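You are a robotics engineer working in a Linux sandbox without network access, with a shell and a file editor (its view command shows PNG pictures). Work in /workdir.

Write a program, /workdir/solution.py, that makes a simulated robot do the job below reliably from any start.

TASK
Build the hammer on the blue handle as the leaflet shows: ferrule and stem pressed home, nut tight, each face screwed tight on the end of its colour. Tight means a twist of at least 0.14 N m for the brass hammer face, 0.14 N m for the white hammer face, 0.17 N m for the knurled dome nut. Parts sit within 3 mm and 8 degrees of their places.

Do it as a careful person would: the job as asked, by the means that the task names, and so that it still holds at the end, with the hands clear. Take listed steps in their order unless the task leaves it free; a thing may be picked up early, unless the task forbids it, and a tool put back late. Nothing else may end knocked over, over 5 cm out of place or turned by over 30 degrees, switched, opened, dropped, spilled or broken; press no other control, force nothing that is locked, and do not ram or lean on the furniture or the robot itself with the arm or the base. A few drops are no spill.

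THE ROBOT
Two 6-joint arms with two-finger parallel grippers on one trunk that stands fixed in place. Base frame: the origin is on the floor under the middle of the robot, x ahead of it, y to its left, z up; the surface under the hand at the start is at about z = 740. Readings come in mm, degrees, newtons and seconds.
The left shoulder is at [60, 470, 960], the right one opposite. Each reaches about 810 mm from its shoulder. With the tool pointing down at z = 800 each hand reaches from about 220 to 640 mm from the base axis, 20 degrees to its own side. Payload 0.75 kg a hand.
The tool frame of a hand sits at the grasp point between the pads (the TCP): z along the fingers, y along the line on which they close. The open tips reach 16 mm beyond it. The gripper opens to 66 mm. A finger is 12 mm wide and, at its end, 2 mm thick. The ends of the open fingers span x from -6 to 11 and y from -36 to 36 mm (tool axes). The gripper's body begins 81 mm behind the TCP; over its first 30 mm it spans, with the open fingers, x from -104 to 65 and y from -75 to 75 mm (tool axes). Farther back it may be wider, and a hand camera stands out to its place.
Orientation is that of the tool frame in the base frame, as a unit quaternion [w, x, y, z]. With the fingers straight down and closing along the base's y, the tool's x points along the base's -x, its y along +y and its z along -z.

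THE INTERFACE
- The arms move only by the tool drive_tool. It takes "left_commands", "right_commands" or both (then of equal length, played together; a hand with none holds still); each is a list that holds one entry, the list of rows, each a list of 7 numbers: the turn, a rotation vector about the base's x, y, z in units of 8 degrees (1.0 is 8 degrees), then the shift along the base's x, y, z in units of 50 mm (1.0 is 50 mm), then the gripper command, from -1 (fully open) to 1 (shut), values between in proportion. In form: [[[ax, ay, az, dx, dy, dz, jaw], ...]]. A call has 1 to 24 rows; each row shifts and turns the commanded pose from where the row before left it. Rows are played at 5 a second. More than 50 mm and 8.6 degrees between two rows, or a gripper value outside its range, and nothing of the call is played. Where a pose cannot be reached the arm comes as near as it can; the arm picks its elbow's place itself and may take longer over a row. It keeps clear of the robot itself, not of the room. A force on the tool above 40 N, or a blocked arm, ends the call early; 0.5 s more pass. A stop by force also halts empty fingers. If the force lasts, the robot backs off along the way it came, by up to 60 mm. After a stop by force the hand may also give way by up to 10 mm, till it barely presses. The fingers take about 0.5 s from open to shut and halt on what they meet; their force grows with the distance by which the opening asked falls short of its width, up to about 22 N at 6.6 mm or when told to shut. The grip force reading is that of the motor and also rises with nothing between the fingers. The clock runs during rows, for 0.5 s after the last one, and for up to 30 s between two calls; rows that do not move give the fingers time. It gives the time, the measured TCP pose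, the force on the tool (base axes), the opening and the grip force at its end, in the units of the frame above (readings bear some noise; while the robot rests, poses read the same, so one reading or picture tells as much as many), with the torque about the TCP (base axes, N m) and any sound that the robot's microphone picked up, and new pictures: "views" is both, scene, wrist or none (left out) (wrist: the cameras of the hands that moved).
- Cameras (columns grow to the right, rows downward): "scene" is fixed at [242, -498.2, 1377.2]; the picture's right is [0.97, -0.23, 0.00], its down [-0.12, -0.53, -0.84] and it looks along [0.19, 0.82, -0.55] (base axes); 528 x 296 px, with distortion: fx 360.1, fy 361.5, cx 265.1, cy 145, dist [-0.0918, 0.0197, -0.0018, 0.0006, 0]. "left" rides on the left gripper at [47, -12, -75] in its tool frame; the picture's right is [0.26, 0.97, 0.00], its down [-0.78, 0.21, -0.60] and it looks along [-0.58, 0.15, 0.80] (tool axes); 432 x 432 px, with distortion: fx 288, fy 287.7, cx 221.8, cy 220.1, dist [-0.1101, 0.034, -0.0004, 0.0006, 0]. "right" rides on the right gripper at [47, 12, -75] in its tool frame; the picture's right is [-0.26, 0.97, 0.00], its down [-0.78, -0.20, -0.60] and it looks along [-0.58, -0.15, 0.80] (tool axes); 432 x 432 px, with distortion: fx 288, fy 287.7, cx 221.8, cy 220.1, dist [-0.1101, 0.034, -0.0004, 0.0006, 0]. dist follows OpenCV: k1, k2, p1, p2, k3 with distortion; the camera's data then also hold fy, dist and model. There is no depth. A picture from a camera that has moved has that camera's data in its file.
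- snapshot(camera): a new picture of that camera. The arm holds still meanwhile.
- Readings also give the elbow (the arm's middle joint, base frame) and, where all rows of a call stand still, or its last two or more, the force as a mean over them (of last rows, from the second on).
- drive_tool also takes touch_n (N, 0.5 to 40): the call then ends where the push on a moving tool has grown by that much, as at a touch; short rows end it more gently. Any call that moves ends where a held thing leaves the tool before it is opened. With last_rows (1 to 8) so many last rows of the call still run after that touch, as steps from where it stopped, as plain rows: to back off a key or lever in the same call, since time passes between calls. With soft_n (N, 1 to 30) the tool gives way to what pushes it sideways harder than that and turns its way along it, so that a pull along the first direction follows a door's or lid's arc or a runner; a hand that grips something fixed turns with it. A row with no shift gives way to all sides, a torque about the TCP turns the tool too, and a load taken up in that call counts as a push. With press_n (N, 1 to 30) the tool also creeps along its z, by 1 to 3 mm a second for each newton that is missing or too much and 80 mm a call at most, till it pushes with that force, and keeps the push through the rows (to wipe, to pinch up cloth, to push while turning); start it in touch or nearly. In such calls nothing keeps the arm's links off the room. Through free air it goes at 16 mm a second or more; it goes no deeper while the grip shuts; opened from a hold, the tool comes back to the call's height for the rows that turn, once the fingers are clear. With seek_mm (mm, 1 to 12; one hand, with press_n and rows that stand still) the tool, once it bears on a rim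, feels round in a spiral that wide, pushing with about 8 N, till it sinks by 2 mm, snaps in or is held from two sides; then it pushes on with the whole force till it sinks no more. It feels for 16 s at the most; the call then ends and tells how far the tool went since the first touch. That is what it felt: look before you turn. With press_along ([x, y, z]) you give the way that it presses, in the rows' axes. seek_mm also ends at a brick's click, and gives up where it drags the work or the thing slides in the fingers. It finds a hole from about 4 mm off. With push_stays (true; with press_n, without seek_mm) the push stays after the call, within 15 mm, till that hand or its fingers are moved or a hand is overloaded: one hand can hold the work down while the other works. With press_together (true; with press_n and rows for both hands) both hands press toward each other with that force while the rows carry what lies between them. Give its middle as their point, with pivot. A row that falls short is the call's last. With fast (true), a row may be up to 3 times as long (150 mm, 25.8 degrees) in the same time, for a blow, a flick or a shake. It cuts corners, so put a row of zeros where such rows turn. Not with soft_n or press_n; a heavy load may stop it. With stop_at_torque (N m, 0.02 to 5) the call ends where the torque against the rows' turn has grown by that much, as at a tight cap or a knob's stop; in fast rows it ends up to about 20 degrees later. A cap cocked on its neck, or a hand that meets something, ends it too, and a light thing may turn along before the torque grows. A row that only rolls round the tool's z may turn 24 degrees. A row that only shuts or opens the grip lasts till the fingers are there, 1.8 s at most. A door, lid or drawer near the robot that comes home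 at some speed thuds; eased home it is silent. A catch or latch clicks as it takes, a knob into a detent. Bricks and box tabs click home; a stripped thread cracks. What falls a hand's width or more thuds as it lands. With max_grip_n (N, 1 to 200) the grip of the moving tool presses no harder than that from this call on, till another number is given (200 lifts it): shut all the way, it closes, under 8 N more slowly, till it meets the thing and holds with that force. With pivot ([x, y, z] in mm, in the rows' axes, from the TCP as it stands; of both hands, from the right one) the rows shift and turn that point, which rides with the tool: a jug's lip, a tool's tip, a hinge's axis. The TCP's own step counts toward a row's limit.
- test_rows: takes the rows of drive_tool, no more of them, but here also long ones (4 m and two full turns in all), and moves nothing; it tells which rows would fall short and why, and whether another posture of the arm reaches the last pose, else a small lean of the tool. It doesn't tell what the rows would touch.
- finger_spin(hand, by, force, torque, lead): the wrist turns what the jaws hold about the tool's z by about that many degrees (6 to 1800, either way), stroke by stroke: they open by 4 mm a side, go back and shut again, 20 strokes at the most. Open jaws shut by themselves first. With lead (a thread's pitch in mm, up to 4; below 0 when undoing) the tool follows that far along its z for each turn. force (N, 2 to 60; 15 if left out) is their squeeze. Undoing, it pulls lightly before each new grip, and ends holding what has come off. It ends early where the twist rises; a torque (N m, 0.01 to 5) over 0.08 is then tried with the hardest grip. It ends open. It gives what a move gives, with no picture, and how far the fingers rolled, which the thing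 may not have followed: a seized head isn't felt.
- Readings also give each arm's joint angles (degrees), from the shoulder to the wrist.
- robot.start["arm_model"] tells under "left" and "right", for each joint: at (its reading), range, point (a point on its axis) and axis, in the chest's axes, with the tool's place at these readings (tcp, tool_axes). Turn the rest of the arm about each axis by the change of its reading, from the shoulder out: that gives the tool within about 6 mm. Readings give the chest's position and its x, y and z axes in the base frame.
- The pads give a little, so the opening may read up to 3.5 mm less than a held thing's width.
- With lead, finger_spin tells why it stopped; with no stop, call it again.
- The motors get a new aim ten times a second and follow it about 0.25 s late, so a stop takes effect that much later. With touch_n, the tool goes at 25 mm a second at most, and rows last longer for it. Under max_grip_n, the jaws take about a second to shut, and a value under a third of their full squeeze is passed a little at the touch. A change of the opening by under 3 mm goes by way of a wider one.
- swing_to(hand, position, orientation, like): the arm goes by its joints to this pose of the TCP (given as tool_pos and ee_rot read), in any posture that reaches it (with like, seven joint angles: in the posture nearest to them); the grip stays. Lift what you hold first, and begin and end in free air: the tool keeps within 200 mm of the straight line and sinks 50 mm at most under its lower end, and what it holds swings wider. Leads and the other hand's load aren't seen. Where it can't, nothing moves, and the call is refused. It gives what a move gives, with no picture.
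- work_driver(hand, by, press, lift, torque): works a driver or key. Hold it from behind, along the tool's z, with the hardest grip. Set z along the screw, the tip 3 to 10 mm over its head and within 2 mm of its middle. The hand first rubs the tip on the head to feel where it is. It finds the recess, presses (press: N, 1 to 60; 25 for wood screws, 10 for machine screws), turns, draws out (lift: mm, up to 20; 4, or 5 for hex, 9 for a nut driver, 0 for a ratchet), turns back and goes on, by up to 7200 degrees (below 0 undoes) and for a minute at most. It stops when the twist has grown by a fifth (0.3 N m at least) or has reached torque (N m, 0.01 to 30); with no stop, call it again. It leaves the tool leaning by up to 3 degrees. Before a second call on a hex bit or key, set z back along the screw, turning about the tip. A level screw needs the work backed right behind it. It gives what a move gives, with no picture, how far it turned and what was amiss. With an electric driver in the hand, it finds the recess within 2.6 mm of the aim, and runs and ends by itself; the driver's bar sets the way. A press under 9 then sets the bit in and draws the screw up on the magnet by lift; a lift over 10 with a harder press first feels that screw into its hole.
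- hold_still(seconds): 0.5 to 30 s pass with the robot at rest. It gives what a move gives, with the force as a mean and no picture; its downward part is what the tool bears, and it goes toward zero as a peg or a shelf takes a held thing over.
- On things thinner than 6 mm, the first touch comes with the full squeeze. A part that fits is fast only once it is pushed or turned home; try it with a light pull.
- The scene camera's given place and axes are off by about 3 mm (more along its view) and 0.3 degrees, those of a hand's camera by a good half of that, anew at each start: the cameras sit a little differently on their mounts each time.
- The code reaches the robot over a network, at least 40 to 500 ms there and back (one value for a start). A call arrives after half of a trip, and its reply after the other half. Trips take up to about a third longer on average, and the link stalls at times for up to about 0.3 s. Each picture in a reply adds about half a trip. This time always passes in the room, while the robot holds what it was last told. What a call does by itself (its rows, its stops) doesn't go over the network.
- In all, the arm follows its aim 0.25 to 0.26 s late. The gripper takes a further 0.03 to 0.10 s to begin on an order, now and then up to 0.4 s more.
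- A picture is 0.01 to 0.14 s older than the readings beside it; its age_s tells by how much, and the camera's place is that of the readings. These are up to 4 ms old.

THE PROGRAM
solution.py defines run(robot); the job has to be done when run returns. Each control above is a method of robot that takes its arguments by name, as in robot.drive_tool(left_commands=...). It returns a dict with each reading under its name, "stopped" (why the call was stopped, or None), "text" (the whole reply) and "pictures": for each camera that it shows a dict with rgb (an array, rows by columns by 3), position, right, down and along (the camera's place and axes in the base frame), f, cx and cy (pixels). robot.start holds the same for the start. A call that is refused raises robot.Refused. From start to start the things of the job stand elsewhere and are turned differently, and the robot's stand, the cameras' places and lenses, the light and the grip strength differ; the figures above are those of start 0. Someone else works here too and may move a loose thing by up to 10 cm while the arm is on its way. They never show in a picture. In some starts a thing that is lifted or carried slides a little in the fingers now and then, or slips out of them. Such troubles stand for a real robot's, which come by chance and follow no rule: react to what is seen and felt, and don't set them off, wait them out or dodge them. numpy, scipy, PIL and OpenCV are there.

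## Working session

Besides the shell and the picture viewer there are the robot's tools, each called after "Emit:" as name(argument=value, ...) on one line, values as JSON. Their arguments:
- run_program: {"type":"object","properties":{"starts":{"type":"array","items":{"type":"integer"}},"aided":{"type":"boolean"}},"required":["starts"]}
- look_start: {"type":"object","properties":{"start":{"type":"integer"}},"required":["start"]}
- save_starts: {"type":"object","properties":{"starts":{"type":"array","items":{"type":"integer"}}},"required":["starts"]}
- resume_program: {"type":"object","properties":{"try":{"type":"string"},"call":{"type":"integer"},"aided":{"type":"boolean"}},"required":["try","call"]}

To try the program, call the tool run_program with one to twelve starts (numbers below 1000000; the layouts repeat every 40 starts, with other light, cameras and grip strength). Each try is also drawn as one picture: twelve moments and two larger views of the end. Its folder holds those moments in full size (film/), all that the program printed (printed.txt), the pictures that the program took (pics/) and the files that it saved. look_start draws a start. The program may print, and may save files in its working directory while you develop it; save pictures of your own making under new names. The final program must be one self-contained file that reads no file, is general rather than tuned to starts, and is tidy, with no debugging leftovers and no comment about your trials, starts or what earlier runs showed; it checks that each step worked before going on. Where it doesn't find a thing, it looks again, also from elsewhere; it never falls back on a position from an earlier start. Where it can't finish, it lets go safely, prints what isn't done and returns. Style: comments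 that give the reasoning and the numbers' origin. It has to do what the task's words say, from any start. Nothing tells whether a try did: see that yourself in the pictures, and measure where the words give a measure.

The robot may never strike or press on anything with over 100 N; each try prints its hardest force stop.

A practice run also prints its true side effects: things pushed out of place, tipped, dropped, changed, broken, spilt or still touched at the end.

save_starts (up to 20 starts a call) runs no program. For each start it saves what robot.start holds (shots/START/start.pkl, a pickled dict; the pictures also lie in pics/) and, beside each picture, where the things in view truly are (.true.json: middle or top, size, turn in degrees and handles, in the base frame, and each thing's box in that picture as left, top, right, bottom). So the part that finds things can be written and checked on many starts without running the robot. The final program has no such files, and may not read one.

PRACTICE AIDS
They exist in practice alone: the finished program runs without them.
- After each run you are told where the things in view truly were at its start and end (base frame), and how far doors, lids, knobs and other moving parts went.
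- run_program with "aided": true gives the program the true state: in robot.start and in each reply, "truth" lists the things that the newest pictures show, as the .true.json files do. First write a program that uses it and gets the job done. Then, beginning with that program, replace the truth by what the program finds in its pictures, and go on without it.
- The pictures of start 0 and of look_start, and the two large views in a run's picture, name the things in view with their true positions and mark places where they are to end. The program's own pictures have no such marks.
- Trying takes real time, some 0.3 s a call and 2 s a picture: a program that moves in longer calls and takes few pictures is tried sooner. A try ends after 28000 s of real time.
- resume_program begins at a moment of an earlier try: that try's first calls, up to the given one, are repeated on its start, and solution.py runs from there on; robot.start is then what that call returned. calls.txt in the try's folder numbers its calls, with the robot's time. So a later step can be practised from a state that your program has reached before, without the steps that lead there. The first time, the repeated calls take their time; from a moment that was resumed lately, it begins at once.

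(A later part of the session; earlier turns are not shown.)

```bash
cd /workdir; cat src/e_*.py
```

```text
# ---------------------------------------------------------------------------------------- arms

WIDE_OPEN = 66
SWINGS = np.arange(-24, 25, 4)  # degrees by which a part may have swung between the pads


class Arm:
    """One arm with its gripper and camera. Poses given to it are true ones, in the bench frame."""
    # By how much each joint's command leads it when it comes to rest from a falling and from a
    # rising move. Friction and weight cause this; the arm refines the numbers with every move.
    LEAD = np.array([[-0.25, -1.8, -0.9, -0.15, -0.2, -0.3], [0.25, -0.5, -0.4, 0.15, 0.2, 0.3]])
    FOREARM_POINTS, LINK_RADIUS = np.outer(np.linspace(0, FOREARM, 9), Z), 45
    UPPER_SOLID = Solid.box((-45, 105), (-50, 50), (0, 345))
    FORE_SOLID = Solid.box((-45, 45), (-45, 45), (-30, FOREARM + 30))
    TRAVEL_GAP = 25
    STIFFNESS = np.array([43, 265, 227, 10, 37, 10])  # N m per radian, from force readings against leads

    def __init__(self, cell, name, shoulder):
        self.cell, self.name, self.shoulder = cell, name, shoulder
        self.calibration = Calibration(inv(cell.bench) @ shoulder)
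        self.command = None  # the posture that the robot was told to take up
        self.lead, self.rising = self.LEAD.copy(), np.zeros(6, int)
        self.jaw = -1.0
        self.mount = inv(self.read_pose) @ View(cell.reply["pictures"][name]).pose
        self.views = deque(maxlen=7)
        self.held, self.grip = None, None  # the part in the hand, and its pose in the tool frame

    # Readings

    def reading(self, key):
        return np.array(self.cell.reply[f"{self.name}_{key}"])

    @property
    def read_pose(self):
        return pose(Rotation.from_quat(np.roll(self.reading("ee_rot"), -1)).as_matrix(), self.reading("tool_pos"))

    @property
    def joints(self):
        return joints_for(inv(self.shoulder) @ self.read_pose)

    @property
    def tool(self):
        return self.calibration.tool(self.joints)

    @property
    def opening(self):
        return float(self.reading("gripper_width"))

    @property
    def resistance(self):
        """The torque against a clockwise roll, the wrist's own friction included."""
        return -self.reading("torque") @ self.read_pose[:3, 2]

    @property
    def has_lost_hold(self):
        """Whether the fingers have shut further than they can on what they held, even at its very edge."""
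        return self.held is not None and self.opening < 0.6 * self.held.width - 1.5

    @property
    def other(self):
        return next(arm for arm in self.cell.arms if arm is not self)

    # Room to move

    @property
    def load(self):
        """The solids of the loose part in the hand, in the tool frame."""
        return [solid.moved(self.grip) for solid in self.held.solids] if self.held and not self.held.mounted else []

    def solids(self, joints=None):
        upper, fore, tool = self.calibration.links(self.joints if joints is None else joints)
        return ([solid.moved(tool) for solid in Hand.at(round(self.opening)).solids + self.load]
                + [self.UPPER_SOLID.moved(upper), self.FORE_SOLID.moved(fore)])

    def clearance(self, joints, solids, opening=None, load=()):
        """The least gap between the solids and forearm, hand or load (points in the tool frame)."""
        _, fore, tool = self.calibration.links(joints)
        points, berth = Hand.at(round(self.opening if opening is None else opening)).skin
        points, berth = np.vstack([points, *load]), np.r_[berth, np.zeros(len(load))]
        batches = np.array_split(tool.reshape(-1, 4, 4), tool.size // 3000 + 1)  # all at once would fill the memory
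        hand = [(gaps(apply(some, points), solids, self.TRAVEL_GAP + 6) - berth).min(axis=-1) for some in batches]
        arm = gaps(apply(fore, self.FOREARM_POINTS), solids, self.TRAVEL_GAP + self.LINK_RADIUS + 1) - self.LINK_RADIUS
        return np.minimum(np.concatenate(hand).reshape(arm.shape[:-1]), arm.min(axis=-1))

    def awkwardness(self, tools, solids, opening):
        """A cost for each column of tool poses, passed one after the other; infinite where they cannot be."""
        joints = self.calibration.joints(tools)
        slack, gap = leeway(joints).min(axis=0), np.full(joints.shape[1], -99.0)
        slack[np.ptp(joints, axis=0).max(axis=1) > 90] = -1  # the wrist would flip on the way
        if np.any(slack > 0):
            gap[slack > 0] = self.clearance(joints[:, slack > 0], solids, opening).min(axis=0)
        cost = risk(gap) + np.exp(-slack.clip(0) / 6) + sweep(joints[0], self.joints) / 4000
        return np.where(gap > -0.5, cost, np.inf)

    def route(self, goal):
        """Joint postures that lead to the goal clear of everything; less clear only near the two ends."""
        start, solids = self.joints, self.cell.solids() + self.other.solids()
        load = apply(self.grip, self.held.skin) if self.held else ()
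        ends = np.array([start, goal])
        solids += [Bench.unseen] * bool(self.clearance(ends, [Bench.unseen], load=load).min() >= self.TRAVEL_GAP - 3)
        end_gaps = self.clearance(ends, solids, load=load)

        def is_free(a, b, widening=0.15, berth=self.TRAVEL_GAP):
            path = np.linspace(a, b, int(sweep(a, b) / (0.8 * berth)) + 3)
            needed = np.min(end_gaps - 2 + widening * sweep(path[:, None], ends), axis=1).clip(None, berth)
            return all(np.all(self.clearance(path[k::3], solids, load=load) >= needed[k::3]) for k in range(3))

        if is_free(start, goal):
            return [goal]
        random, tools = self.cell.random, self.calibration.tool(ends)
        steps, aside = shift(np.outer([30, 70, 120, 190], Z)), shift(np.r_[circle(45, 0, 6)[0], circle(45, 150, 6)[0]])
        away = self.calibration.joints(np.r_[np.r_[steps, aside][:, None] @ tools, tools @ inv(steps)[:, None]])
        about = start + random.random((100, 1)) * (goal - start) + random.normal((0, -15, 0, 0, 0, 0), 18, (100, 6))
        stops = np.r_[away.reshape(-1, 6), about].clip(JOINT_LOW, JOINT_HIGH)
        stops = np.r_[ends, stops[self.clearance(stops, solids, load=load) >= min(*end_gaps, self.TRAVEL_GAP)]]
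        # A part that falls can roll a good 100 mm, so it is carried well inside the table's edge where possible.
        exposed = np.interp(self.calibration.tool(stops)[:, 0, 3] - TABLE_EDGE, (0, 130), (2, 0)) * bool(self.held)
        lengths = (sweep(stops[:, None], stops) + 40) * (1 + exposed[:, None] + exposed)
        for demands in ((0.15,), (0.02,), (0.02, 8)):
            chain = shortest_chain(lengths.copy(), lambda i, j: is_free(stops[i], stops[j], *demands))
            if chain:
                return list(stops[chain[1:]])
        raise Trouble(f"the {self.name} arm finds no free way")

    # Motion

    def play(self, commands, rest=0):
        """Sends commanded postures as rows, then that many rows of rest."""
        commands = np.array([self.command, *commands])
        poses = links(commands)[2]
        turns = untwist(poses[1:] @ inv(poses[:-1]))[:, 3:] / 8
        rows = np.r_[np.c_[turns, np.diff(poses[:, :3, 3], axis=0) / 50], np.zeros((rest, 6))]
        rows = np.diff((np.cumsum(rows, axis=0) / 2).round(3) * 2, axis=0, prepend=0)
        rows = np.c_[rows, np.full(len(rows), self.jaw)]
        self.command = commands[-1]
        for some in np.array_split(rows, (len(rows) - 1) // 24 + 1):
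            reply = self.cell.call("drive_tool", **{f"{self.name}_commands": [some.tolist()]})
            if reply["stopped"] or "out of reach" in reply["text"]:
                self.cell.relax()
                raise Stopped(reply["stopped"] or f"the {self.name} arm fell short")
        if self.jaw == 1 and self.has_lost_hold:
            raise Stopped(f"the {self.held.name} is no longer in the {self.name} hand")

    def follow(self, postures, mm=40.0, degrees=7.0, rest=3, free=True):
        """Moves through joint postures at that much a row, with each joint's command leading it."""
        start, commands, command = self.joints, [], self.command
        path = paced(np.array([start, *postures]), mm, degrees)
        extreme, moving = start, np.zeros(6, bool)
        for joints in path:
            moves = abs(joints - extreme) > 0.08
            self.rising = np.where(moves, joints > extreme, self.rising)
            extreme, moving = np.where(moves, joints, extreme), moving | moves
            wanted = np.where(moving, joints + self.lead[self.rising, range(6)], command)
            commands += list(paced(np.array([command, wanted]), 48, 8.3))
            command = wanted
        self.play(commands, rest)
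        if free:
            self.learn_lead(start)

    def learn_lead(self, start):
        side, now = (self.rising, range(6)), self.joints
        surplus = (self.command - now).clip(self.LEAD[0] - 0.8, self.LEAD[1] + 0.8) - self.lead[side]
        # A joint that stuck tells only that it needs at least this lead.
        surplus[(abs(now - start) < 0.06) & ((surplus > 0) != self.rising)] = 0
        surplus /= 2  # the motors' aims scatter by a third of a degree
        self.lead[side] += surplus
        # After a long move it is the weight that has changed, which shifts both leads alike.
        self.lead[1 - self.rising, range(6)] += surplus * min(sweep(start, now) / 60, 1)
        band = np.diff(self.lead, axis=0)[0].clip(*np.outer((0.4, 2), np.diff(self.LEAD, axis=0)))
        self.lead[1 - self.rising, range(6)] = self.lead[side] - (2 * self.rising - 1) * band

    def travel(self, goal):
        """Goes to a pose or a posture by a free way. If it has hold of the hammer, it lets go first."""
        if self.held and self.held.mounted:
            self.release()
        goal = self.calibration.joints(goal) if np.ndim(goal) == 2 else np.asarray(goal, float)
        self.follow(self.route(goal), rest=4)

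    def glide(self, goal, mm=10.0, free=True):
        """Goes to a pose on the straight way."""
        self.follow(self.calibration.joints(between(self.tool, goal, np.linspace(0.1, 1, 10))), mm, 4, free=free)

    def roll(self, degrees, rest=1):
        """Rolls the wrist alone. Rows that do nothing else may be 24 degrees long."""
        self.play(np.linspace(self.command, self.command + degrees * np.eye(6)[5], int(abs(degrees) / 23) + 2)[1:], rest)

    def relax(self):
        """Tells the arm to stay as it is. Unlike rows, this sets the commanded posture outright."""
        self.command = self.joints + self.lead.mean(axis=0)
        goal = self.shoulder @ links(self.command)[2]
        self.cell.call("swing_to", hand=self.name, position=goal[:3, 3].tolist(),
                       orientation=np.roll(Rotation.from_matrix(goal[:3, :3]).as_quat(), 1).tolist(),
                       like=self.reading("joint angles").tolist())

    def place(self, point, line):
        """Where a point of the tool is in a pose's frame, and its shift there for a degree of each joint."""
        here, *moved = apply(inv(line) @ self.calibration.tool(self.joints + np.eye(7, 6, -1) / 10), point)
        return here, 10 * (moved - here).T

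    def level(self, point, line):
        return apply(inv(line) @ self.tool, point)[2]

    def bend(self, point, line):
        """The turn of the wrist that brings the point onto the pose's z axis; the wrist sticks least."""
        here, slopes = self.place(point, line)
        return np.r_[0, 0, 0, np.linalg.lstsq(slopes[:2, 3:5], -here[:2], rcond=0.2)[0].clip(-1.5, 1.5), 0]

    def settle(self, point, goal, across, along):
        """Nudges a point of the tool to a pose's origin, to within so much across and along that pose's z.

        Each nudge lands with a millimetre's scatter, so it takes a few. The shoulder, which sticks
        most, is left slack between its two leads, or else the scatter would make it creep on.
        """
        shares = np.array([0.25, 0, 0.4, 1, 1, 0])
        for patience in (1, 1, 1, 1, 1.2, 1.4, 1.6, 1.8, 2):
            miss, slopes = self.place(point, goal)
            if norm(miss[:2]) < across * patience and abs(miss[2]) < along * patience:
                break
            command = self.command + shares * np.linalg.lstsq(slopes * shares, -miss * (0.8, 0.8, 0.6), rcond=0.1)[0]
            command[1] = self.joints[1] + self.lead[:, 1].mean()
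            self.play([command.clip(*(self.joints + self.lead + [[-1.2], [1.2]]))], rest=1)

    def stroke(self, point, line):
        """The joints' turns that take the point 1 mm down the pose's z axis: by the shoulder alone where it can."""
        slopes = self.place(point, line)[1]
        if angle(slopes[:, 1], -Z) < 12:
            return np.eye(6)[1] / -slopes[2, 1]
        return self.calibration.joints(shift(-line[:3, 2]) @ self.tool) - self.joints

    def advance(self, point, line, level):
        """A short move along the pose's z axis, till the point would be at that level."""
        way = self.level(point, line) - level
        self.follow([self.joints + way * self.stroke(point, line)], 5, free=False)

    def peck(self, point, line, way):
        """Draws back that far, corrects the aim while clear, and comes on again."""
        back = -way * self.stroke(point, line)
        back += np.sign(back) * (abs(back) > 0.1) * np.diff(self.lead, axis=0)[0]
        bend = 0.7 * self.bend(point, line)
        self.play(self.command + np.outer([0.5, 1, 1, 1, 1, 0.45, 0.2, 0], back) + np.outer([0, 0, 0, 1, 1, 1, 1, 1], bend), 2)

    def push(self, point, line, newtons):
        """Presses down the pose's z axis. Each joint is wound up by its share, so the tool keeps its lean."""
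        torques = -newtons * np.degrees(self.place(point, line)[1][2]) / 1000
        wind = np.degrees(torques / self.STIFFNESS)
        goal = self.joints + wind + self.lead.mean(axis=0) + np.diff(self.lead, axis=0)[0] * wind.clip(-0.5, 0.5)
        self.play(np.linspace(self.command, goal, 5)[1:], rest=2)

    def open(self, width):
        self.jaw = 1 - 2 * min(width, WIDE_OPEN) / WIDE_OPEN
        self.play([self.command], rest=2)

    def release(self):
        """Lets go, and draws back along the fingers till they are clear."""
        part = self.held
        self.open(max(self.opening, part.widest) + 14)
        self.held = None
        self.glide(self.tool @ shift(-part.approach * Z))

    # Sight

    def fingers_in_view(self, opening):
        return [finger.moved(inv(self.mount)) for finger in Hand.at(round(opening)).fingers]

    def snapshot(self):
        view = View(self.cell.call("snapshot", camera=self.name)["pictures"][self.name])
        view.joints, view.pose, view.screens = self.joints, self.tool @ self.mount, self.other.solids()
        view.fingers = self.fingers_in_view(self.opening)
        self.views.append(view)
        return view

    def look(self):
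        """A picture, which also refines the calibration."""
        view = self.snapshot()
        self.sight_bench(view)
        return view

    def sight_bench(self, view):
        tool, doubt = self.calibration.tool(view.joints), self.calibration.doubt(view.joints)
        view.pose, reaches = tool @ self.mount, (4, 2, 2)
        slack = np.sqrt(np.trace(doubt[3:, 3:]) + np.trace(doubt[:3, :3]) / 25)  # 5 mm look like a degree
        if slack > 0.5:
            span = min(3 * slack, 10)
            pans = np.arange(-span, span, 0.75)
            view.pose = best_camera(view, view.pose @ turn(grid(pans, pans, pans[::2])), 3)
            tool, doubt, reaches = view.pose @ inv(self.mount), spread(2 * span, span / 2), (10, 7, 4, 2, 2)
        fit = Fit(Bench, np.eye(4), [view], 9 * doubt, reaches, tool, self.cell.loose_solids() + self.cell.hammer_solids())
        if fit.count * fit.support > 15 and fit.support > 0.45:
            self.calibration.add(view.joints, inv(fit.pose) @ tool, fit.information)
        for earlier in self.views:
            earlier.pose = self.calibration.tool(earlier.joints) @ self.mount
        return fit  # DEV

    def sight_load(self):
        """Sees how the part lies in the fingers: it may have slid along the pads or swung between them."""
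        part, view = self.held, self.look()
        hold = apply(inv(self.grip), (Hand.PAD_X, 0, part.depth)) * Z
        pivot = self.tool @ shift(apply(self.grip, hold))
        shows_lean = not (part.torque and is_upright(self.grip))  # on a closed end, a lean looks like a shift
        poses = pivot @ turn(Y, SWINGS if shows_lean else [0]) @ inv(pivot) @ self.tool @ self.grip
        slides = grid(np.arange(-8, 8, 0.7), [0], np.arange(-6, part.approach / 3.5, 0.7)) @ pivot[:3, :3].T
        if part.shape is STEM:  # the pads can slide all the way up its shank
            along = frame(0 * Z, (self.tool @ self.grip)[:3, 2], pivot[:3, 1])
            slides = np.r_[slides, apply(along, grid([0], np.arange(-3, 3, 0.7), np.arange(hold[2] - STEM.length, 0, 0.7)))]
        starts = [self.tool @ self.grip, *peaks(scan(part.shape, poses, slides, [view]), poses, slides, 6)]
        freedom = spread((2, 0.5, 2), (3, 4, 2) if shows_lean else 0.7)
        # Bright metal has many false edges, so a change has to be seen the better the bigger it is.
        fit = max((Fit(part.shape, start, [view], freedom, (4, 3, 2, 2), pivot) for start in starts),
                  key=lambda fit: fit.support - 0.03 * norm(apply(fit.pose, hold) - pivot[:3, 3]) ** 0.5
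                  - 0.005 * angle(fit.pose[:3, 2], starts[0][:3, 2]))
        pads = apply(inv(fit.pose) @ self.tool, grid((0, 8), [0], (5, Hand.TIP - 2)))
        if fit.support > 0.55 and gaps(pads, part.solids, 3).min() < 2:  # it must still lie between the pads
            self.grip = inv(self.tool) @ fit.pose
        return fit  # DEV

    def find_mount(self, views):
        """Finds the camera's true place on the hand by the open fingers, which are in every picture."""
        hand, bare = Hand.at(WIDE_OPEN), [copy(view) for view in views]
        for view in bare:
            view.pose, view.screens, view.fingers = self.mount, [], []
        given, offsets = np.eye(4), grid(*[np.arange(-7, 7.1, 0.7)] * 3)
        fit = max((Fit(hand, given, bare, spread(3, 0.3), (8, 4, 2, 2), self.mount, first=first)
                   for first in peaks(scan(hand, [given], offsets, bare, 2), [given], offsets, 3)), key=lambda fit: fit.support)
        if fit.support < 0.65:  # one finger alone gives about 0.5, both 0.9
            raise Trouble(f"the {self.name} camera does not make out its fingers")
        self.mount = inv(fit.pose) @ self.mount
        for view in views:
            view.fingers = self.fingers_in_view(WIDE_OPEN)


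def risk(gap):
    """The cost of passing that close. A unit of cost stands for about one failure in a hundred."""
    return 20 * np.exp(-np.maximum(gap, -1) / 2)


def sweep(a, b):
    """About how far the hand's farthest-moving point goes between two postures."""
    return norm((a - b) * (9, 9, 7, 3.5, 3.5, 2), axis=-1)  # mm for each degree of each joint


def shortest_chain(lengths, is_free):
    """The stops from 0 to 1: the shortest chain is tried, and a blocked leg struck out, till one is free."""
    known_free = set()
    for _ in range(400):
        before, chain = dijkstra(lengths, indices=0, return_predecessors=True)[1], [1]
        while chain[0] > 0:
            chain.insert(0, before[chain[0]])
        if chain[0] < 0:
            break
        for leg in zip(chain, chain[1:]):
            if leg not in known_free and not is_free(*leg):
                lengths[leg] = lengths[leg[::-1]] = 0
                break
            known_free.add(leg)
        else:
            return chain
    return None


def paced(postures, mm, degrees):
    """Postures along a path, the first left out, with at most that much tool motion between them."""
    dense = np.concatenate([np.linspace(a, b, int(sweep(a, b) / 15) + 2) for a, b in zip(postures, postures[1:])])
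    tools = links(dense)[2]
    steps = untwist(inv(tools[:-1]) @ tools[1:])
    rows = np.r_[0, np.cumsum(np.maximum(norm(steps[:, :3], axis=1) / mm, norm(steps[:, 3:], axis=1) / degrees))]
    marks = np.linspace(0, rows[-1], int(rows[-1]) + 2)[1:]
    return np.stack([np.interp(marks, rows, column) for column in dense.T], axis=1)
```

```bash
cd /workdir; cat src/j_*.py
```

```text
# ------------------------------------------------------------------------------------ mounting

HOME = 2.4  # the 3 mm that the task allows, less the error of a picture


def ends_swapped(hammer, at, view):
    """Whether the head shows brass, which is about 0.8 redder than white, on the end that was taken for the white one."""
    head, shades = dict(hammer.members)[HEAD], []
    for end in (WHITE_END, BRASS_END):
        band = apply(head @ end, circle(12.9, -2, 36)[0])
        band = apply(at, band[~hammer.hides(apply(inv(at), view.eye), band)])
        pixels = view.project(band[view.sees(band)])
        shades.append(np.median(sample(view.channels[REDDER], pixels[None])) if len(pixels) > 8 else np.nan)
    return bool(shades[0] - shades[1] > 0.35)


def sight_hammer(arm, but=None):
    """Sees how the hammer leans and how far it has spun in its block. Gives the picture."""
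    cell, view = arm.cell, copy(arm.look())
    view.screens = view.screens + [solid.moved(arm.tool) for solid in arm.load]
    members = [(part.shape, part.place) for part in (cell.handle, *cell.parts)
               if part.mounted and (part is not but or part.shape is HEAD)]  # the head alone shows the spin
    spins = HEAD in dict(members) and arm.other.held is not cell.flats  # a mere touch can spin it far
    poses = cell.hammer @ turn(Z, np.arange(-90, 90, 6) if spins else np.arange(-15, 16, 5) if HEAD in dict(members) else [0])
    offsets = grid(np.arange(-12, 12.1, 0.8), np.arange(-12, 12.1, 0.8), [0])
    starts = [cell.hammer, *peaks(scan(Group(members[-2:]), poses, offsets, [view]), poses, offsets, 4)]
    # Left alone it stands upright in its hole; a hand can lean it, about a point halfway up that hole.
    lean = 2 if arm.other.held and arm.other.held.mounted else 0.2
    fit = max((Fit(Group(members), turn(Z, untwist(start)[5]), [view], spread(0.4, (lean, lean, 10)),
                   (4, 3, 2, 2), shift(20 * Z), first=start) for start in starts),
              key=lambda fit: fit.support - 0.003 * min(abs(untwist(inv(cell.hammer) @ fit.pose)[5]), 30))
    if fit.count > 100 and fit.support < 0.15:  # it gives at least 0.3 even where it is half hidden
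        raise Trouble("the handle is not seen in its block")
    if fit.support > 0.35:
        cell.hammer = fit.pose @ turn(Z, 180 * (spins and ends_swapped(Group(members), fit.pose, view)))
    view.fit = fit  # DEV
    return view


def sight_gap(cell, part, view, gaps_tried):
    """How far the part is seen to be from its seat, and how well: 0.5 to 0.9, and 0.3 to 0.55 if it is not there."""
    seat = cell.hammer @ part.seat
    poses = seat @ shift(np.outer(gaps_tried, Z))
    starts = [cell.hammer @ part.place, *peaks(scan(part.shape, poses, np.zeros((1, 3)), [view]), poses, np.zeros((1, 3)), 3)]
    fits = [Fit(part.shape, start, [view], spread((0.3, 0.3, 3), 0.5), (4, 3, 2, 2)) for start in starts]
    # The leaflet's print behind the hammer has edges everywhere, so their direction has to count too.
    scores = [(fit.support / 2 + scan(part.shape, [fit.pose], grid(*[(-0.5, 0, 0.5)] * 3), [view]).max())
              * min(fit.count / 60, 1) for fit in fits]
    return (inv(seat) @ fits[np.argmax(scores)].pose)[2, 3], max(scores)


def is_home(cell, part):
    """Measures the part's gap from the side. A picture that does not show it home is backed by two more."""
    seat, sightings, sides = cell.hammer @ part.seat, [], [-Z]
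    spot = apply(seat, part.middle)
    arm = min(cell.arms, key=lambda arm: norm(arm.tool[:3, 3] - spot))
    for _ in range(3):
        go_to_look(arm, [spot], (160, 180), (0, 70), lambda view: np.sin(np.radians(angle(view.eye - spot, seat[:3, 2]))) ** 2
                   * min(angle(view.eye - spot, np.array(sides)).min(), 30))
        view = sight_hammer(arm, part)
        sides.append(view.eye - spot)
        gap, support = sight_gap(cell, part, view, np.arange(-2, part.ledges[0] + 4, 0.7))
        if support > 0.45 + 0.06 * min(part.mishaps, 2):
            sightings.append(gap)
            part.gap = max(np.median(sightings), 0)
            if part.gap < HOME:
                return True
    if not sightings:
        cell.forget(part)
        raise Trouble(f"the {part.name} is not seen on the hammer")
    return False


def seat_for(arm, part, grip):
    cost, seat = best_seat(arm, part, grip)
    if not np.isfinite(cost):
        raise Trouble(f"the {part.name} cannot be put on as it lies in the {arm.name} hand")
    return seat


def bring(arm):
    """Takes the part in the hand to just before the hammer. Gives its pose on the seat."""
    cell, part = arm.cell, arm.held
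    seat = inv(cell.hammer) @ seat_for(arm, part, arm.grip)
    arm.travel(cell.hammer @ seat @ shift((part.ledges[0] + HOVER) * Z) @ inv(arm.grip))
    arm.sight_load()
    sight_hammer(arm)
    if not (part.torque or part.mishaps):
        # Left alone it stands within 1 mm of its hole's middle. That is surer than a picture in which the part hides it.
        cell.hammer = np.eye(4)
    seat = cell.hammer @ seat
    arm.glide(seat @ shift((part.ledges[0] + 5) * Z) @ inv(arm.grip), 5)
    arm.settle(arm.grip[:3, 3], seat @ shift((part.ledges[0] + 5) * Z), 0.8, 3.5)
    return seat


def pass_ledge(arm, seat, ledge):
    """Pecks at an edge, ever wider round the aim, till the part has sunk past it."""
    foot = arm.grip[:3, 3]
    if arm.level(foot, seat) > ledge + 8:
        arm.glide(seat @ shift((ledge + 3) * Z) @ inv(arm.grip), 5, free=False)
    for count in range(16):
        before = arm.level(foot, seat)
        arm.advance(foot, seat, min(before, ledge + 1) - 7)  # about 5 N if it catches
        if arm.level(foot, seat) > max(before - 1.2, ledge - 5):
            arm.peck(foot, seat @ shift([*arm.cell.random.normal(0, min(0.15 * count, 1.4), 2), 0]), 13)
        if arm.level(foot, seat) < ledge - 5:
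            return
    arm.held.mishaps += 1
    raise Trouble(f"the {arm.held.name} does not go on")


def is_fast(cell):
    """Whether all press fits so far hold: each snaps as it takes, and pops if it comes loose again."""
    return cell.sounds.count("snap") - cell.sounds.count("pop") >= sum(part.snaps and part.mounted for part in cell.parts)


def press_home(arm, point, seat):
    """Presses ever harder till the fits have snapped. Parts slide in the fingers from about 15 N on."""
    for newtons in (5, 9, 13):
        if not is_fast(arm.cell):
            arm.push(point, seat, newtons)
    arm.push(point, seat, 0)


def lower(arm, seat):
    """Takes the part in the hand down onto its seat, and lets go of it there."""
    part, foot = arm.held, arm.grip[:3, 3]
    for ledge in part.ledges:
        if arm.level(foot, seat) > ledge - 5:
            pass_ledge(arm, seat, ledge)
    part.mounted, part.mishaps = True, 0
    if arm.level(foot, seat) > 9:
        arm.glide(seat @ shift(3 * Z) @ inv(arm.grip), 5, free=False)
    arm.advance(foot, seat, -4)
    press_home(arm, foot, seat)
    part.gap = 0.0
    if part.shape is FERRULE and not is_fast(arm.cell):
        # Its two ends look nearly alike, but it takes hold only with the right one first.
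        steady(arm.other, arm.cell.handle, part)  # or else the handle might come out of its block with it
        part.mounted, arm.grip = False, part.overturned(arm.grip)
        raise Trouble("the ferrule does not snap, so it is turned over")
    arm.release()


def retake(cell, part):
    """Grips a part again that is on the hammer but not home. Gives the arm and the part's pose on the seat."""
    costs = later_costs(cell, part)[0]
    arm = min(costs, key=lambda arm: costs[arm].min())
    grip = part.grips[costs[arm].argmin()]
    seat = inv(cell.hammer) @ seat_for(arm, part, grip)
    cell.park(arm.other)
    arm.travel(cell.hammer @ seat @ shift(part.gap * Z) @ inv(grip) @ shift(-part.approach * Z))
    arm.open(part.widest + 14)
    sight_hammer(arm)
    part.pose = cell.hammer @ seat @ shift(part.gap * Z)
    take(arm, part, part.pose @ inv(grip))
    return arm, cell.hammer @ seat


def slide_on(cell, part):
    """Puts the part on, and presses it again till it is seen to be home and, if it is a press fit, heard to be fast."""
    if not part.mounted:
        arm = fetch(cell, part)
        cell.park(arm.other)
        lower(arm, bring(arm))
    elif not is_home(cell, part) or not is_fast(cell):
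        lower(*retake(cell, part))
    if not is_home(cell, part) or not is_fast(cell):
        raise Trouble(f"the {part.name} is {part.gap:.1f} mm from its seat, {'fast' if is_fast(cell) else 'with no snap'}")
```

```bash
cd /workdir; cat src/i_*.py; cat dev/t22.py; ls runs | grep 061
```

```text
# ------------------------------------------------------------------------------------ handling

PUT_DOWN_COST, HAND_OVER_COST = 3.0, 4.0
HOVER = 22  # the gap from which a part is brought to the hammer
LIFT = 45  # clears the lip, the block and the parts that lie low
SINK = 9  # so much nearer than to other things the fingertips may come to the floor

Grasp = namedtuple("Grasp", "cost arm grip opening")


def turner(cell, part):
    """The arm that screws the part on: the one that its end faces, or the nearer one if it faces up."""
    end = apply(cell.hammer @ part.seat, 400 * Z)
    return min(cell.arms, key=lambda arm: norm(arm.calibration.shoulder[:3, 3] - end))


def best_seat(arm, part, grip):
    """The cost of mounting the part with this grip, and the part's pose on the hammer that suits best."""
    seats, pitch = arm.cell.hammer @ part.seat @ part.rolls[::2], pitch_of(grip)
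    if (pitch > (56 if not part.torque else 35 if part.shape is NUT else 9)
            or norm(apply(inv(grip), (Hand.PAD_X, 0, part.depth))[:2]) > 12
            or part.torque and arm is not turner(arm.cell, part)):
        return np.inf, None
    home = seats @ inv(grip)
    way = np.array([seats @ shift((part.ledges[0] + HOVER) * Z) @ inv(grip), home, home @ shift(-part.approach * Z)])
    costs = arm.awkwardness(way, arm.cell.surroundings([part]), part.width + 12) + (pitch / 24) ** 2
    # A grip turns out up to 3 degrees off its plan, which at the very end of the arm's reach calls for a new one.
    swung = way @ shift(part.depth * Z) @ turn(Y, [[[-3]], [[3]]]) @ shift(-part.depth * Z)
    costs += PUT_DOWN_COST * (leeway(arm.calibration.joints(swung)) < 0).any(axis=(0, 1))
    if part.torque:  # the wrist should have its whole roll ahead of it
        costs += (arm.calibration.joints(home)[:, 5] + 180) / 200
    return costs.min(), seats[costs.argmin()]


def later_costs(cell, part):
    """For each arm and each of the part's grips: the cost of mounting it at once, and by the best detour."""
    direct = {arm: np.array([best_seat(arm, part, grip)[0] if cost == 0 else np.inf
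                             for grip, cost in zip(part.grips, part.grip_costs)]) for arm in cell.arms}
    pitches, regrasp = pitch_of(part.grips), PUT_DOWN_COST + np.min([*direct.values()])
    # An arm that cannot mount the part has to set it down far off, and a hand that leans reaches farther.
    leaning = {arm: pitches / 50 if np.isfinite(direct[arm].min()) else pitches / 25 - 1 for arm in cell.arms}
    return direct, {arm: np.where(is_upright(part.grips), regrasp + leaning[arm] ** 2,
                                  HAND_OVER_COST + min(direct[arm.other][pitches.argmin()], regrasp)) for arm in cell.arms}


def best_grasp(cell, part, pose, later, solids, every=1):
    """The best way to take the part from that pose, given what each arm's grips cost later on."""
    best = Grasp(np.inf, None, None, None)
    for these, margin, arm in itertools.product((part.grip_costs < 1, part.grip_costs >= 1), (9, 6, 4, 2.5), later):
        costs = later[arm] + part.grip_costs + risk(margin)
        these = these & (costs < best.cost)
        grips = (part.grips[these, None] @ part.rolls[::every]).reshape(-1, 4, 4)
        tools = pose @ inv(grips)
        lean = angle(tools[:, :3, 2], -Z)
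        costs = np.repeat(costs[these], len(part.rolls[::every])) + (lean / 60) ** 2
        tips = apply(tools, grid((-1.2, 8.6), (-part.width / 2, part.width / 2), [Hand.TIP]))
        hopeful = (costs < best.cost) & (lean < 62) & np.all(tips[..., 2] > cell.height(tips) + 0.3, axis=-1)
        if hopeful.any():
            tools, opening = tools[hopeful], part.widest + 2 * margin
            way = np.array([tools @ shift(-back * Z) for back in (part.approach, 18, 0)] + [shift(LIFT * Z) @ tools])
            costs = costs[hopeful] + arm.awkwardness(way, solids, opening)
            if costs.min() < best.cost:
                best = Grasp(costs.min(), arm, grips[hopeful][costs.argmin()], opening)
    return best


def plan_grasp(cell, part, hammer, at_once=True, but=()):
    direct, detour = later_costs(cell, part)
    later = {arm: np.minimum(direct[arm], detour[arm]) if at_once else detour[arm] for arm in cell.arms}
    return best_grasp(cell, part, part.pose, later, cell.surroundings([part, *but], SINK) + hammer)


def take(arm, part, tool):
    """Comes on along the fingers to that pose and shuts them on the part."""
    start, opening, tip = arm.tool, arm.opening, Hand.TIP * Z
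    clear = tool @ shift((22 - part.approach) * Z)
    arm.glide(clear)
    arm.settle(tip, clear @ shift(tip), np.clip((opening - part.widest) / 6, 1, 2.5), 4)
    arm.glide(tool @ shift(-2 * Z), 5, free=False)
    if norm(arm.place(tip, tool)[0] - tip) < 9:
        arm.settle(tip, tool @ shift(tip), 1.0, 1.0)
    miss = norm(arm.place(tip, tool)[0] - tip)
    if miss < 5:
        arm.open(0)
        if part.width - 5 < arm.opening < part.widest + 4:
            arm.held, arm.grip = part, inv(arm.tool) @ part.pose
            arm.grip[1, 3] = (inv(tool) @ part.pose)[1, 3]  # the fingers draw it to their middle
            return
    found = f"stopped {miss:.0f} mm short of" if miss >= 5 else f"shut to {arm.opening:.0f} mm on"
    part.mishaps += 1
    if not part.mounted:
        arm.cell.forget(part)
    arm.open(opening)
    arm.glide(start)
    raise Trouble(f"the {arm.name} hand {found} the {part.name}")


def pick(cell, part, at_once=True):
    """Lifts the part from where it lies, after a last look from just above it."""
    for arm in cell.arms:
        if arm.held:
            put_down(arm)
    for _ in range(4):
        locate(cell, part)
        _, arm, grip, opening = plan_grasp(cell, part, cell.hammer_solids(), at_once)
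        if arm is None:
            cell.forget(part)
            raise Trouble(f"neither hand can get at the {part.name}")
        cell.park(arm.other)
        arm.open(opening)
        arm.travel(part.pose @ inv(grip) @ shift(-part.approach * Z))
        if still_there(cell, part, arm.look()):
            take(arm, part, part.pose @ inv(grip))
            arm.glide(shift(LIFT * Z) @ arm.tool)
            arm.sight_load()
            return arm
    raise Trouble(f"the {part.name} is never where it was seen")


def place_for(arm):
    """A pose on the board for the part in the hand, upright if the grip allows, where it can be taken well in its turn."""
    cell, part = arm.cell, arm.held
    places = grid(np.arange(BOARD[0][0] + 30, LIP[0][0], 18), np.arange(BOARD[1][0] + 30, BOARD[1][1] - 29, 18), [0])
    attitude = turn(X, 180) @ arm.grip  # under a hand that points straight down
    axis = Z if is_upright(arm.grip) else -Z if pitch_of(arm.grip) > 136 else attitude[:3, 2] * (1, 1, 0)
    attitude = frame(0 * Z, axis, attitude[:3, 0] * (1, 1, 99)) @ shift(-part.middle)
    attitude = shift(-apply(attitude, part.skin)[:, 2].min() * Z) @ attitude
    poses = (shift(places)[:, None] @ turn(Z, np.arange(0, 360, 30)) @ attitude).reshape(-1, 4, 4)
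    tools = poses @ inv(arm.grip)
    way = np.array([shift(LIFT * Z) @ tools, tools, tools @ shift(-part.approach * Z)])
    room = gaps(apply(poses, part.skin), [Bench.rest, *Bench.fixtures, *cell.loose_solids()], 50).min(axis=1)
    costs = arm.awkwardness(way, cell.surroundings([], SINK) + cell.hammer_solids(), part.widest + 14)
    costs += np.where(room > 12, risk(room / 3), np.inf)  # its neighbours need room for the fingers too
    costs += (poses[:, 0, 3] / 150) ** 2  # away from the bench's edge
    solids, (direct, detour) = cell.surroundings([], SINK) + cell.hammer_solids(part), later_costs(cell, part)
    some = [k for k in costs.reshape(-1, 12).argmin(axis=1) + np.arange(0, len(costs), 12) if np.isfinite(costs[k])]
    if not some:
        raise Trouble(f"there is no place to stand the {part.name}")
    # Failing a good place, one will do from which the arm that mounts the part can fetch it nearer.
    mounter = min(direct, key=lambda arm: direct[arm].min())
    for later in (direct, {mounter: np.where(is_upright(part.grips) & (part.grip_costs == 0), detour[mounter], np.inf)}):
        totals = [costs[k] + min(best_grasp(cell, part, poses[k], later, solids, 4).cost, 99) for k in some]
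        if min(totals) < 20:
            break
    return poses[some[np.argmin(totals)]]


def put_down(arm):
    part, place = arm.held, place_for(arm)
    arm.cell.park(arm.other)
    arm.travel(shift(LIFT * Z) @ place @ inv(arm.grip))
    arm.sight_load()
    arm.glide(shift(5 * Z) @ place @ inv(arm.grip))
    arm.advance(arm.grip[:3, 3], shift(place[:3, 3]), -3)
    arm.release()
    part.pose = place


def hand_over(giver):
    """The other hand takes the part from above, with its fingers between those of the giver."""
    cell, taker, part = giver.cell, giver.other, giver.held
    if part.shape is HEAD and pitch_of(giver.grip) < 80:
        giver.grip = part.overturned(giver.grip)  # its top and bottom are alike
    meetings, hands = giver.grip @ inv(part.take_overs), [Hand.at(round(width)) for width in (part.width, part.widest + 14)]
    room = np.min([gaps(apply(at, a.skin[0]), b.solids, 10).min(axis=1)
                   for a, b, at in itertools.product(hands, hands, (meetings, inv(meetings)))], axis=0)
    grip = part.take_overs[np.argmax(room - abs(meetings[:, 1, 1]))]
    middle = apply(inv(cell.bench), cell.random.uniform((280, -80, 820), (480, 80, 1100), (6000, 3)))
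    poses = pose(Rotation.random(len(middle), cell.random).as_matrix(), middle)
    gives, takes, back = poses @ inv(giver.grip), poses @ inv(grip), shift(-part.approach * Z)
    costs = (giver.awkwardness(np.array([gives, gives @ back]), cell.solids(), WIDE_OPEN)
             + taker.awkwardness(np.array([takes @ back, takes]), cell.solids(), WIDE_OPEN)
             + middle[:, 2] / 200 + (middle[:, 0] / 120) ** 2)  # low and over the board, in case it falls
    for k in costs.argsort()[:min(50, np.isfinite(costs).sum())]:
        if taker.clearance(taker.calibration.joints(takes[k]), giver.solids(giver.calibration.joints(gives[k]))[-2:]) > 20:
            break
    else:
        raise Trouble(f"the hands cannot meet to pass the {part.name}")
    giver.travel(gives[k])
    giver.sight_load()
    part.pose = giver.tool @ giver.grip
    taker.open(part.widest + 18)
    taker.travel(part.pose @ inv(grip) @ back)
    view = taker.look()
    view.screens = [solid.moved(giver.tool) for solid in Hand.at(round(giver.opening)).fingers]
    fit = search_near(part.shape, part.pose, [view], spread(2, 1.5))
    if fit.support > 0.5:
        part.pose = fit.pose
    take(taker, part, part.pose @ inv(grip))
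    giver.release()
    cell.park(giver)
    taker.sight_load()


def bars_the_way(cell, other, part):
    if other.pose is None or part.pose is None or cell.holder_of(part) or norm((other.pose - part.pose)[:3, 3]) > 80:
        return False
    with_it, without = (plan_grasp(cell, part, cell.hammer_solids(), but=but).cost for but in ([], [other]))
    return with_it > without + 4 * PUT_DOWN_COST


def fetch(cell, part):
    """Gives the arm that holds the part, once one holds it so that it can be mounted."""
    if part.mishaps > 1 and cell.holder_of(part):  # it may lie in the fingers quite otherwise than it seems
        put_down(cell.holder_of(part))
        cell.forget(part)
    for other in cell.parts:
        if other is not part and not other.mounted and bars_the_way(cell, other, part):
            move_aside(cell, other)
    for _ in range(8):
        arm = cell.holder_of(part) or pick(cell, part)
        if not is_upright(arm.grip):
            hand_over(arm)
        elif best_seat(arm, part, arm.grip)[0] < np.min([*later_costs(cell, part)[0].values()]) + PUT_DOWN_COST + 2:
            return arm
        else:
            put_down(arm)
    raise Trouble(f"no hand gets a good grip on the {part.name}")


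def move_aside(cell, part):
    arm = cell.holder_of(part) or pick(cell, part, at_once=False)
    if not is_upright(arm.grip):
        hand_over(arm)
    put_down(cell.holder_of(part))


def lay_ready(cell, part):
    """Moves a part now if the growing hammer would bar the way to it."""
    if cell.holder_of(part) or part.pose is not None and (
            plan_grasp(cell, part, cell.hammer_solids(part)).cost
            > plan_grasp(cell, part, cell.hammer_solids(), at_once=False).cost + 1):
        move_aside(cell, part)
import sys,glob,json,cv2,numpy as np
d='runs/'+sys.argv[1];H=np.array(eval(sys.argv[2]));F=sorted(glob.glob(d+'/pics/*.png'),key=lambda s:int(s.split('/')[-1].split('_')[0]))
if len(sys.argv)==4:
    a,b=eval(sys.argv[3])
    for k,f in list(enumerate(F))[a:b]:
        j=json.load(open(f[:-4]+'.json'));print(f"{k}:{f.split('/')[-1][:5]}{(np.array(j['position'])-H).round().astype(int).tolist()}".replace(' ',''),end=' ')
else:
    ims=[]
    for k in map(int,sys.argv[3:]):
        o=cv2.imread(F[k]);cv2.putText(o,f"{k} {F[k].split('/')[-1]}",(2,14),0,.5,(0,255,255),1);ims.append(o)
    ims+=[ims[0]*0]*(-len(ims)%4);cv2.imwrite('v/a.png',np.vstack([np.hstack(ims[i:i+4]) for i in range(0,len(ims),4)]))
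061_start146375
061_start150261
061_start153329
061_start262476
061_start316792
061_start392802
061_start418983
061_start498348
061_start664457
061_start666441
```

```bash
cd /workdir; cat src/f_*.py src/l_*.py; cat runs/061_start262476/printed.txt; cat runs/061_start666441/printed.txt
```

```text
# --------------------------------------------------------------------------------------- parts
# A grip is a part's pose in the tool frame. Its pitch is the hand's lean from the part's axis:
# 0 from above, 180 from below. With an upright grip a part can be mounted or stood down; with
# an overturned one it is handed to the other hand.

UPRIGHT, OVERTURNED = np.arange(-50, 51, 10), np.r_[-165:-89:15, 90:181:15]


def pitch_of(grip):
    return angle(grip[..., :3, 2], -Z)


def is_upright(grip):
    return (pitch_of(grip) < 65) & (abs(angle(grip[..., :3, 2], Y) - 90) < 20)


class Part:
    """A part of the hammer.

    seat: its pose on the handle. ledges: how far before the seat it can catch on an edge.
    hold: the height and the width of the part where the pads meet it, and how far beyond the TCP that is.
    screw: how far before the seat its thread takes, that thread's lead, and the torque that counts as tight.
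    pose: where it was last seen or left; None while that is unknown. last_pose: the one before it went missing.
    mishaps: how often since then it has not been where it was thought to be.
    """

    def __init__(self, name, shape, seat, ledges, hold, snaps=False, screw=(0, 0, 0), solids=None):
        self.name, self.shape, self.seat, self.ledges, self.snaps = name, shape, seat, ledges, snaps
        self.thread, self.lead, self.torque = screw
        self.hold, self.width, self.depth = hold[0] * Z, hold[1], hold[2]
        self.middle = shape.length / 2 * Z
        self.solids = solids or [Solid.cylinder(shape.radius, (0, shape.length))]
        self.skin = np.concatenate([solid.skin(8) for solid in self.solids])
        self.widest = 2 * self.skin[self.skin[:, 2] > hold[0], 0].max()  # what the open fingers pass over
        self.approach = 33 + shape.length - hold[0]  # from so far off the fingertips are well clear of it
        self.pose, self.last_pose, self.mounted, self.gap, self.mishaps = None, None, False, 0.0, 0
        # For each way to grip it: the grip, and a cost for how poor it is. Rolls leave its shape as it is.
        if shape is HEAD:
            self.rolls = np.eye(4)[None]
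            ways = [(self.grip(pitch) @ turn(Z, flat), 0) for pitch, flat in grid(UPRIGHT, (90, -90))]
            self.take_overs = np.array([grip for grip, _ in ways if pitch_of(grip) < 35])
            ways += [(self.barrel_grip(*way), 1.5) for way in grid((-35, -18, 18, 35), (90, -90), range(-135, 136, 15))]
        else:
            self.rolls = turn(Z, np.arange(0, 360, 7.5))
            # Round a thin part there is no room for four fingers, so the hand that takes it over grips higher.
            self.take_overs = self.grip(0) @ shift(-min(shape.length - hold[0] - 5, 22) * (self.width < 20) * Z) @ self.rolls
            ways = [(self.grip(pitch), 0) for pitch in UPRIGHT]
            # On its side it may squirt out of the fingertips, so a deeper grip is better.
            ways += [(shift(-deeper * Z) @ self.grip(pitch) @ shift(5 * (shape is SLEEVE) * Z), 0.3 * (not deeper))
                     for pitch, deeper in grid(OVERTURNED, (0, 3))]
        if shape is STEM:  # where it points at the camera, neither its flange nor its tip shows how far it has slid
            ways = [(grip, cost) for grip, cost in ways if angle(grip[:3, 2], X) > 55]
        elif shape is not HEAD:
            ways += [(self.rim_grip(pitch, skew), 1.5 + (skew / 10) ** 2)
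                     for pitch, skew in grid((*range(-40, 41, 10), *range(150, 211, 10)), range(-14, 15, 7))]
        self.grips, self.grip_costs = map(np.array, zip(*ways))

    @property
    def place(self):
        """Its pose on the handle, where it may still be a gap away from its seat."""
        return self.seat @ shift(self.gap * Z)

    def overturned(self, at):
        return at @ shift(2 * self.middle) @ turn(Y, 180)

    def grip(self, pitch):
        """A part that is to be screwed lies near the axis of the wrist's roll, any other in the pads' middle."""
        aside = 0.8 if pitch == 0 and self.torque else Hand.PAD_X
        return shift((aside, 0, self.depth)) @ turn(Y, 180 + pitch) @ shift(-self.hold)

    def barrel_grip(self, pitch, flat, skew):
        """A makeshift for a head that has fallen: a round end can be gripped however it lies, and leaves the flats free."""
        return (shift((Hand.PAD_X, 0, 12)) @ turn(Y, 180 + pitch) @ shift(18.5 * np.sign(pitch) * X)
                @ turn(Z, flat) @ turn(Y, skew) @ shift(-self.middle))

    def rim_grip(self, pitch, skew):
        """A makeshift to get the part out of a tight spot: the higher fingertip is 5 mm below its rim."""
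        rims = self.shape.outside[self.shape.outside[:, 0] > 0.9 * self.shape.radius, 1]
        height, depth = rims.max() - 3 if pitch < 90 else 3, Hand.TIP - 2 - self.shape.radius * np.radians(abs(skew))
        return shift((Hand.PAD_X, 0, depth)) @ turn(X, skew) @ turn(Y, 180 + pitch) @ shift(-height * Z)


def make_holds():
    """The two places where a hand steadies the hammer from the side: its handle, and the flats of its head."""
    handle = Part("handle", HANDLE, np.eye(4), [], (112, 28, 8))
    flats = Part("head", HEAD, shift(190.7 * Z), [], (12, 28, Hand.TIP))
    for hold, rolls in ((handle, handle.rolls), (flats, turn(Z, [90, -90]))):
        hold.mounted, hold.approach = True, 70
        hold.grips = np.concatenate([hold.grip(side * pitch) @ rolls for side, pitch in grid((1, -1), range(70, 101, 10))])
    return handle, flats


def make_parts():
    """The parts in the leaflet's order. Each seat is the top of what comes before."""
    stem = [Solid.cylinder(7, (0, 30)), Solid.cylinder(13.5, (30, 33)), Solid.cylinder(5, (33, 104))]
    head = [Solid.box((-14, 14), (-25, 25), (0, 26)), Solid.box((-4, 4), (-32, 32), (9, 17))]
    white_end, brass_end = shift(190.7 * Z) @ [WHITE_END, BRASS_END]
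    return [Part("ferrule", FERRULE, shift(141.5 * Z), [12], (7, 27.9, 13.6), snaps=True),
            Part("stem", STEM, shift(123.6 * Z), [30], (44, 9.8, 11), snaps=True, solids=stem),
            Part("sleeve", SLEEVE, shift(156.7 * Z), [71, 57], (20, 17, 9)),
            Part("head", HEAD, shift(190.7 * Z), [37, 23], (14, 28, 8.5), solids=head),
            Part("nut", NUT, shift(216.7 * Z), [10.6], (6, 23.7, 12.5), screw=(8, 1.25, 0.17)),
            Part("brass face", BRASS_FACE, brass_end, [7.8], (8.7, 28, 10.5), screw=(4.6, 1.25, 0.14)),
            Part("white face", WHITE_FACE, white_end, [7.5], (8.7, 28, 10.5), screw=(4, 1.0, 0.14))]
# ------------------------------------------------------------------------------------- the job

def recover(cell):
    """Gets both hands clear of the hammer after trouble. A hand that still has a loose part keeps it."""
    if not cell.commands_known:
        cell.relax()
    for arm in sorted(cell.arms, key=lambda arm: arm.held not in cell.parts):  # the steadying hand lets go last
        part = arm.held
        if part and part.mounted:
            part.mishaps += arm.has_lost_hold
            arm.release()
        elif part:
            seat = cell.hammer @ part.seat
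            foot = arm.place(apply(arm.grip, part.middle), seat)[0] - part.middle  # whichever way up it is
            way_out = part.ledges[0] + HOVER - foot[2] if norm(foot[:2]) < 15 and foot[2] > -10 else 0
            if arm.has_lost_hold:
                cell.forget(part)
                part.mounted = way_out > 0  # it may have dropped into place, so the hammer is looked at first
                arm.release()
            elif way_out > 0:
                arm.glide(shift(way_out * seat[:3, 2]) @ arm.tool)


def persist(step, cell, *arguments, tries=12):
    """Does a step, and takes it up again from how things then stand if it runs into trouble. Tells whether it worked."""
    for _ in range(tries):
        try:
            recover(cell)
            step(cell, *arguments)
            return True
        except (Trouble, ArithmeticError, LookupError, ValueError) as trouble:  # a state past reckoning is trouble too
            print(f"Trouble: {trouble}")
            cell.commands_known = False
    return False


def clear_away(cell, arm):
    """Leaves the hand empty and out of the way."""
    if arm.held:
        put_down(arm)
    cell.park(arm)


def run(robot):
    cell = Cell(robot)
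    undone = list(cell.parts)
    if persist(survey, cell):
        for part in cell.parts[1:]:
            persist(lay_ready, cell, part, tries=3)
        for part in cell.parts:
            if persist(screw_on if part.torque else slide_on, cell, part):
                undone.remove(part)
            elif not (part.torque and part.mounted):  # the screwed parts do not rest on one another
                break
    for arm in cell.arms:
        persist(clear_away, cell, arm, tries=3)
    print(f"Not done: {', '.join(part.name for part in undone)}." if undone else "The hammer is built.")
Trouble: stopped in row 8 (right hand): the held thing left the tool; the commanded pose is now the measured one
Trouble: stopped in row 8 (left hand): the held thing left the tool; the commanded pose is now the measured one
Trouble: the nut is nowhere to be seen
Trouble: the nut is not seen on the hammer
Trouble: the nut is nowhere to be seen
Trouble: the nut is not seen on the hammer
Trouble: the nut is nowhere to be seen
Trouble: the nut is no longer in the left hand
Trouble: the nut is no longer in the left hand
Trouble: the nut is not seen on the hammer
Trouble: the nut is nowhere to be seen
Trouble: the nut is not seen on the hammer
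Trouble: the nut is nowhere to be seen
Not done: nut.
Trouble: the sleeve is not seen on the hammer
Trouble: the sleeve is nowhere to be seen
Trouble: the sleeve is not seen on the hammer
Trouble: the sleeve is nowhere to be seen
Trouble: the sleeve is not seen on the hammer
Trouble: the sleeve is nowhere to be seen
Trouble: the sleeve is not seen on the hammer
Trouble: the sleeve is nowhere to be seen
Trouble: the sleeve is not seen on the hammer
Trouble: the sleeve is nowhere to be seen
Trouble: the sleeve is not seen on the hammer
Trouble: the sleeve is nowhere to be seen
Not done: sleeve, head, nut, brass face, white face.
```

```bash
cd /workdir; ls runs/061_start666441; ls runs/061_start666441/pics | head -60 | tr '\n' ' '; sed -n 110,160p runs/061_start666441/calls.txt | cut -c1-200
```

```text
calls.txt
film
film.png
pics
printed.txt
solution.py
000_left.json 000_left.png 000_right.json 000_right.png 000_scene.json 000_scene.png 008_right.json 008_right.png 010_right.json 010_right.png 014_right.json 014_right.png 018_right.json 018_right.png 021_right.json 021_right.png 024_right.json 024_right.png 026_right.json 026_right.png 030_left.json 030_left.png 034_left.json 034_left.png 038_left.json 038_left.png 042_left.json 042_left.png 045_left.json 045_left.png 049_left.json 049_left.png 053_left.json 053_left.png 057_left.json 057_left.png 064_left.json 064_left.png 068_left.json 068_left.png 069_left.json 069_left.png 082_left.json 082_left.png 085_left.json 085_left.png 094_left.json 094_left.png 096_left.json 096_left.png 097_left.json 097_left.png 111_left.json 111_left.png 115_left.json 115_left.png 123_left.json 123_left.png 126_left.json 126_left.png 110 242.8 s drive_tool
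111 243.8 s drive_tool
112 244.8 s drive_tool
113 245.7 s drive_tool
114 248.3 s drive_tool
115 249.8 s drive_tool
116 251.4 s drive_tool
117 253.0 s drive_tool
118 256.5 s drive_tool
119 258.1 s drive_tool
120 259.9 s drive_tool
121 261.3 s drive_tool
122 263.4 s drive_tool
123 267.8 s drive_tool
124 269.2 s drive_tool
125 269.2 s snapshot
126 272.2 s drive_tool
127 272.3 s snapshot
128 277.6 s drive_tool
129 282.1 s drive_tool
130 282.2 s snapshot
131 283.4 s swing_to
132 284.2 s swing_to
133 289.1 s drive_tool
134 289.1 s snapshot
135 293.4 s drive_tool
136 293.5 s snapshot
137 298.6 s drive_tool
138 298.9 s snapshot
139 302.9 s drive_tool
140 308.5 s drive_tool
141 308.6 s snapshot
142 311.4 s drive_tool
143 311.5 s snapshot
144 316.9 s drive_tool
145 317.0 s snapshot
146 350.4 s drive_tool
147 353.6 s drive_tool
148 353.7 s snapshot
149 357.4 s drive_tool
150 357.5 s snapshot
151 361.3 s drive_tool
152 361.3 s snapshot
153 366.9 s drive_tool
154 370.7 s drive_tool
155 370.7 s snapshot
156 375.9 s drive_tool
157 376.0 s snapshot
158 381.0 s drive_tool
159 381.1 s snapshot
160 385.9 s drive_tool
```

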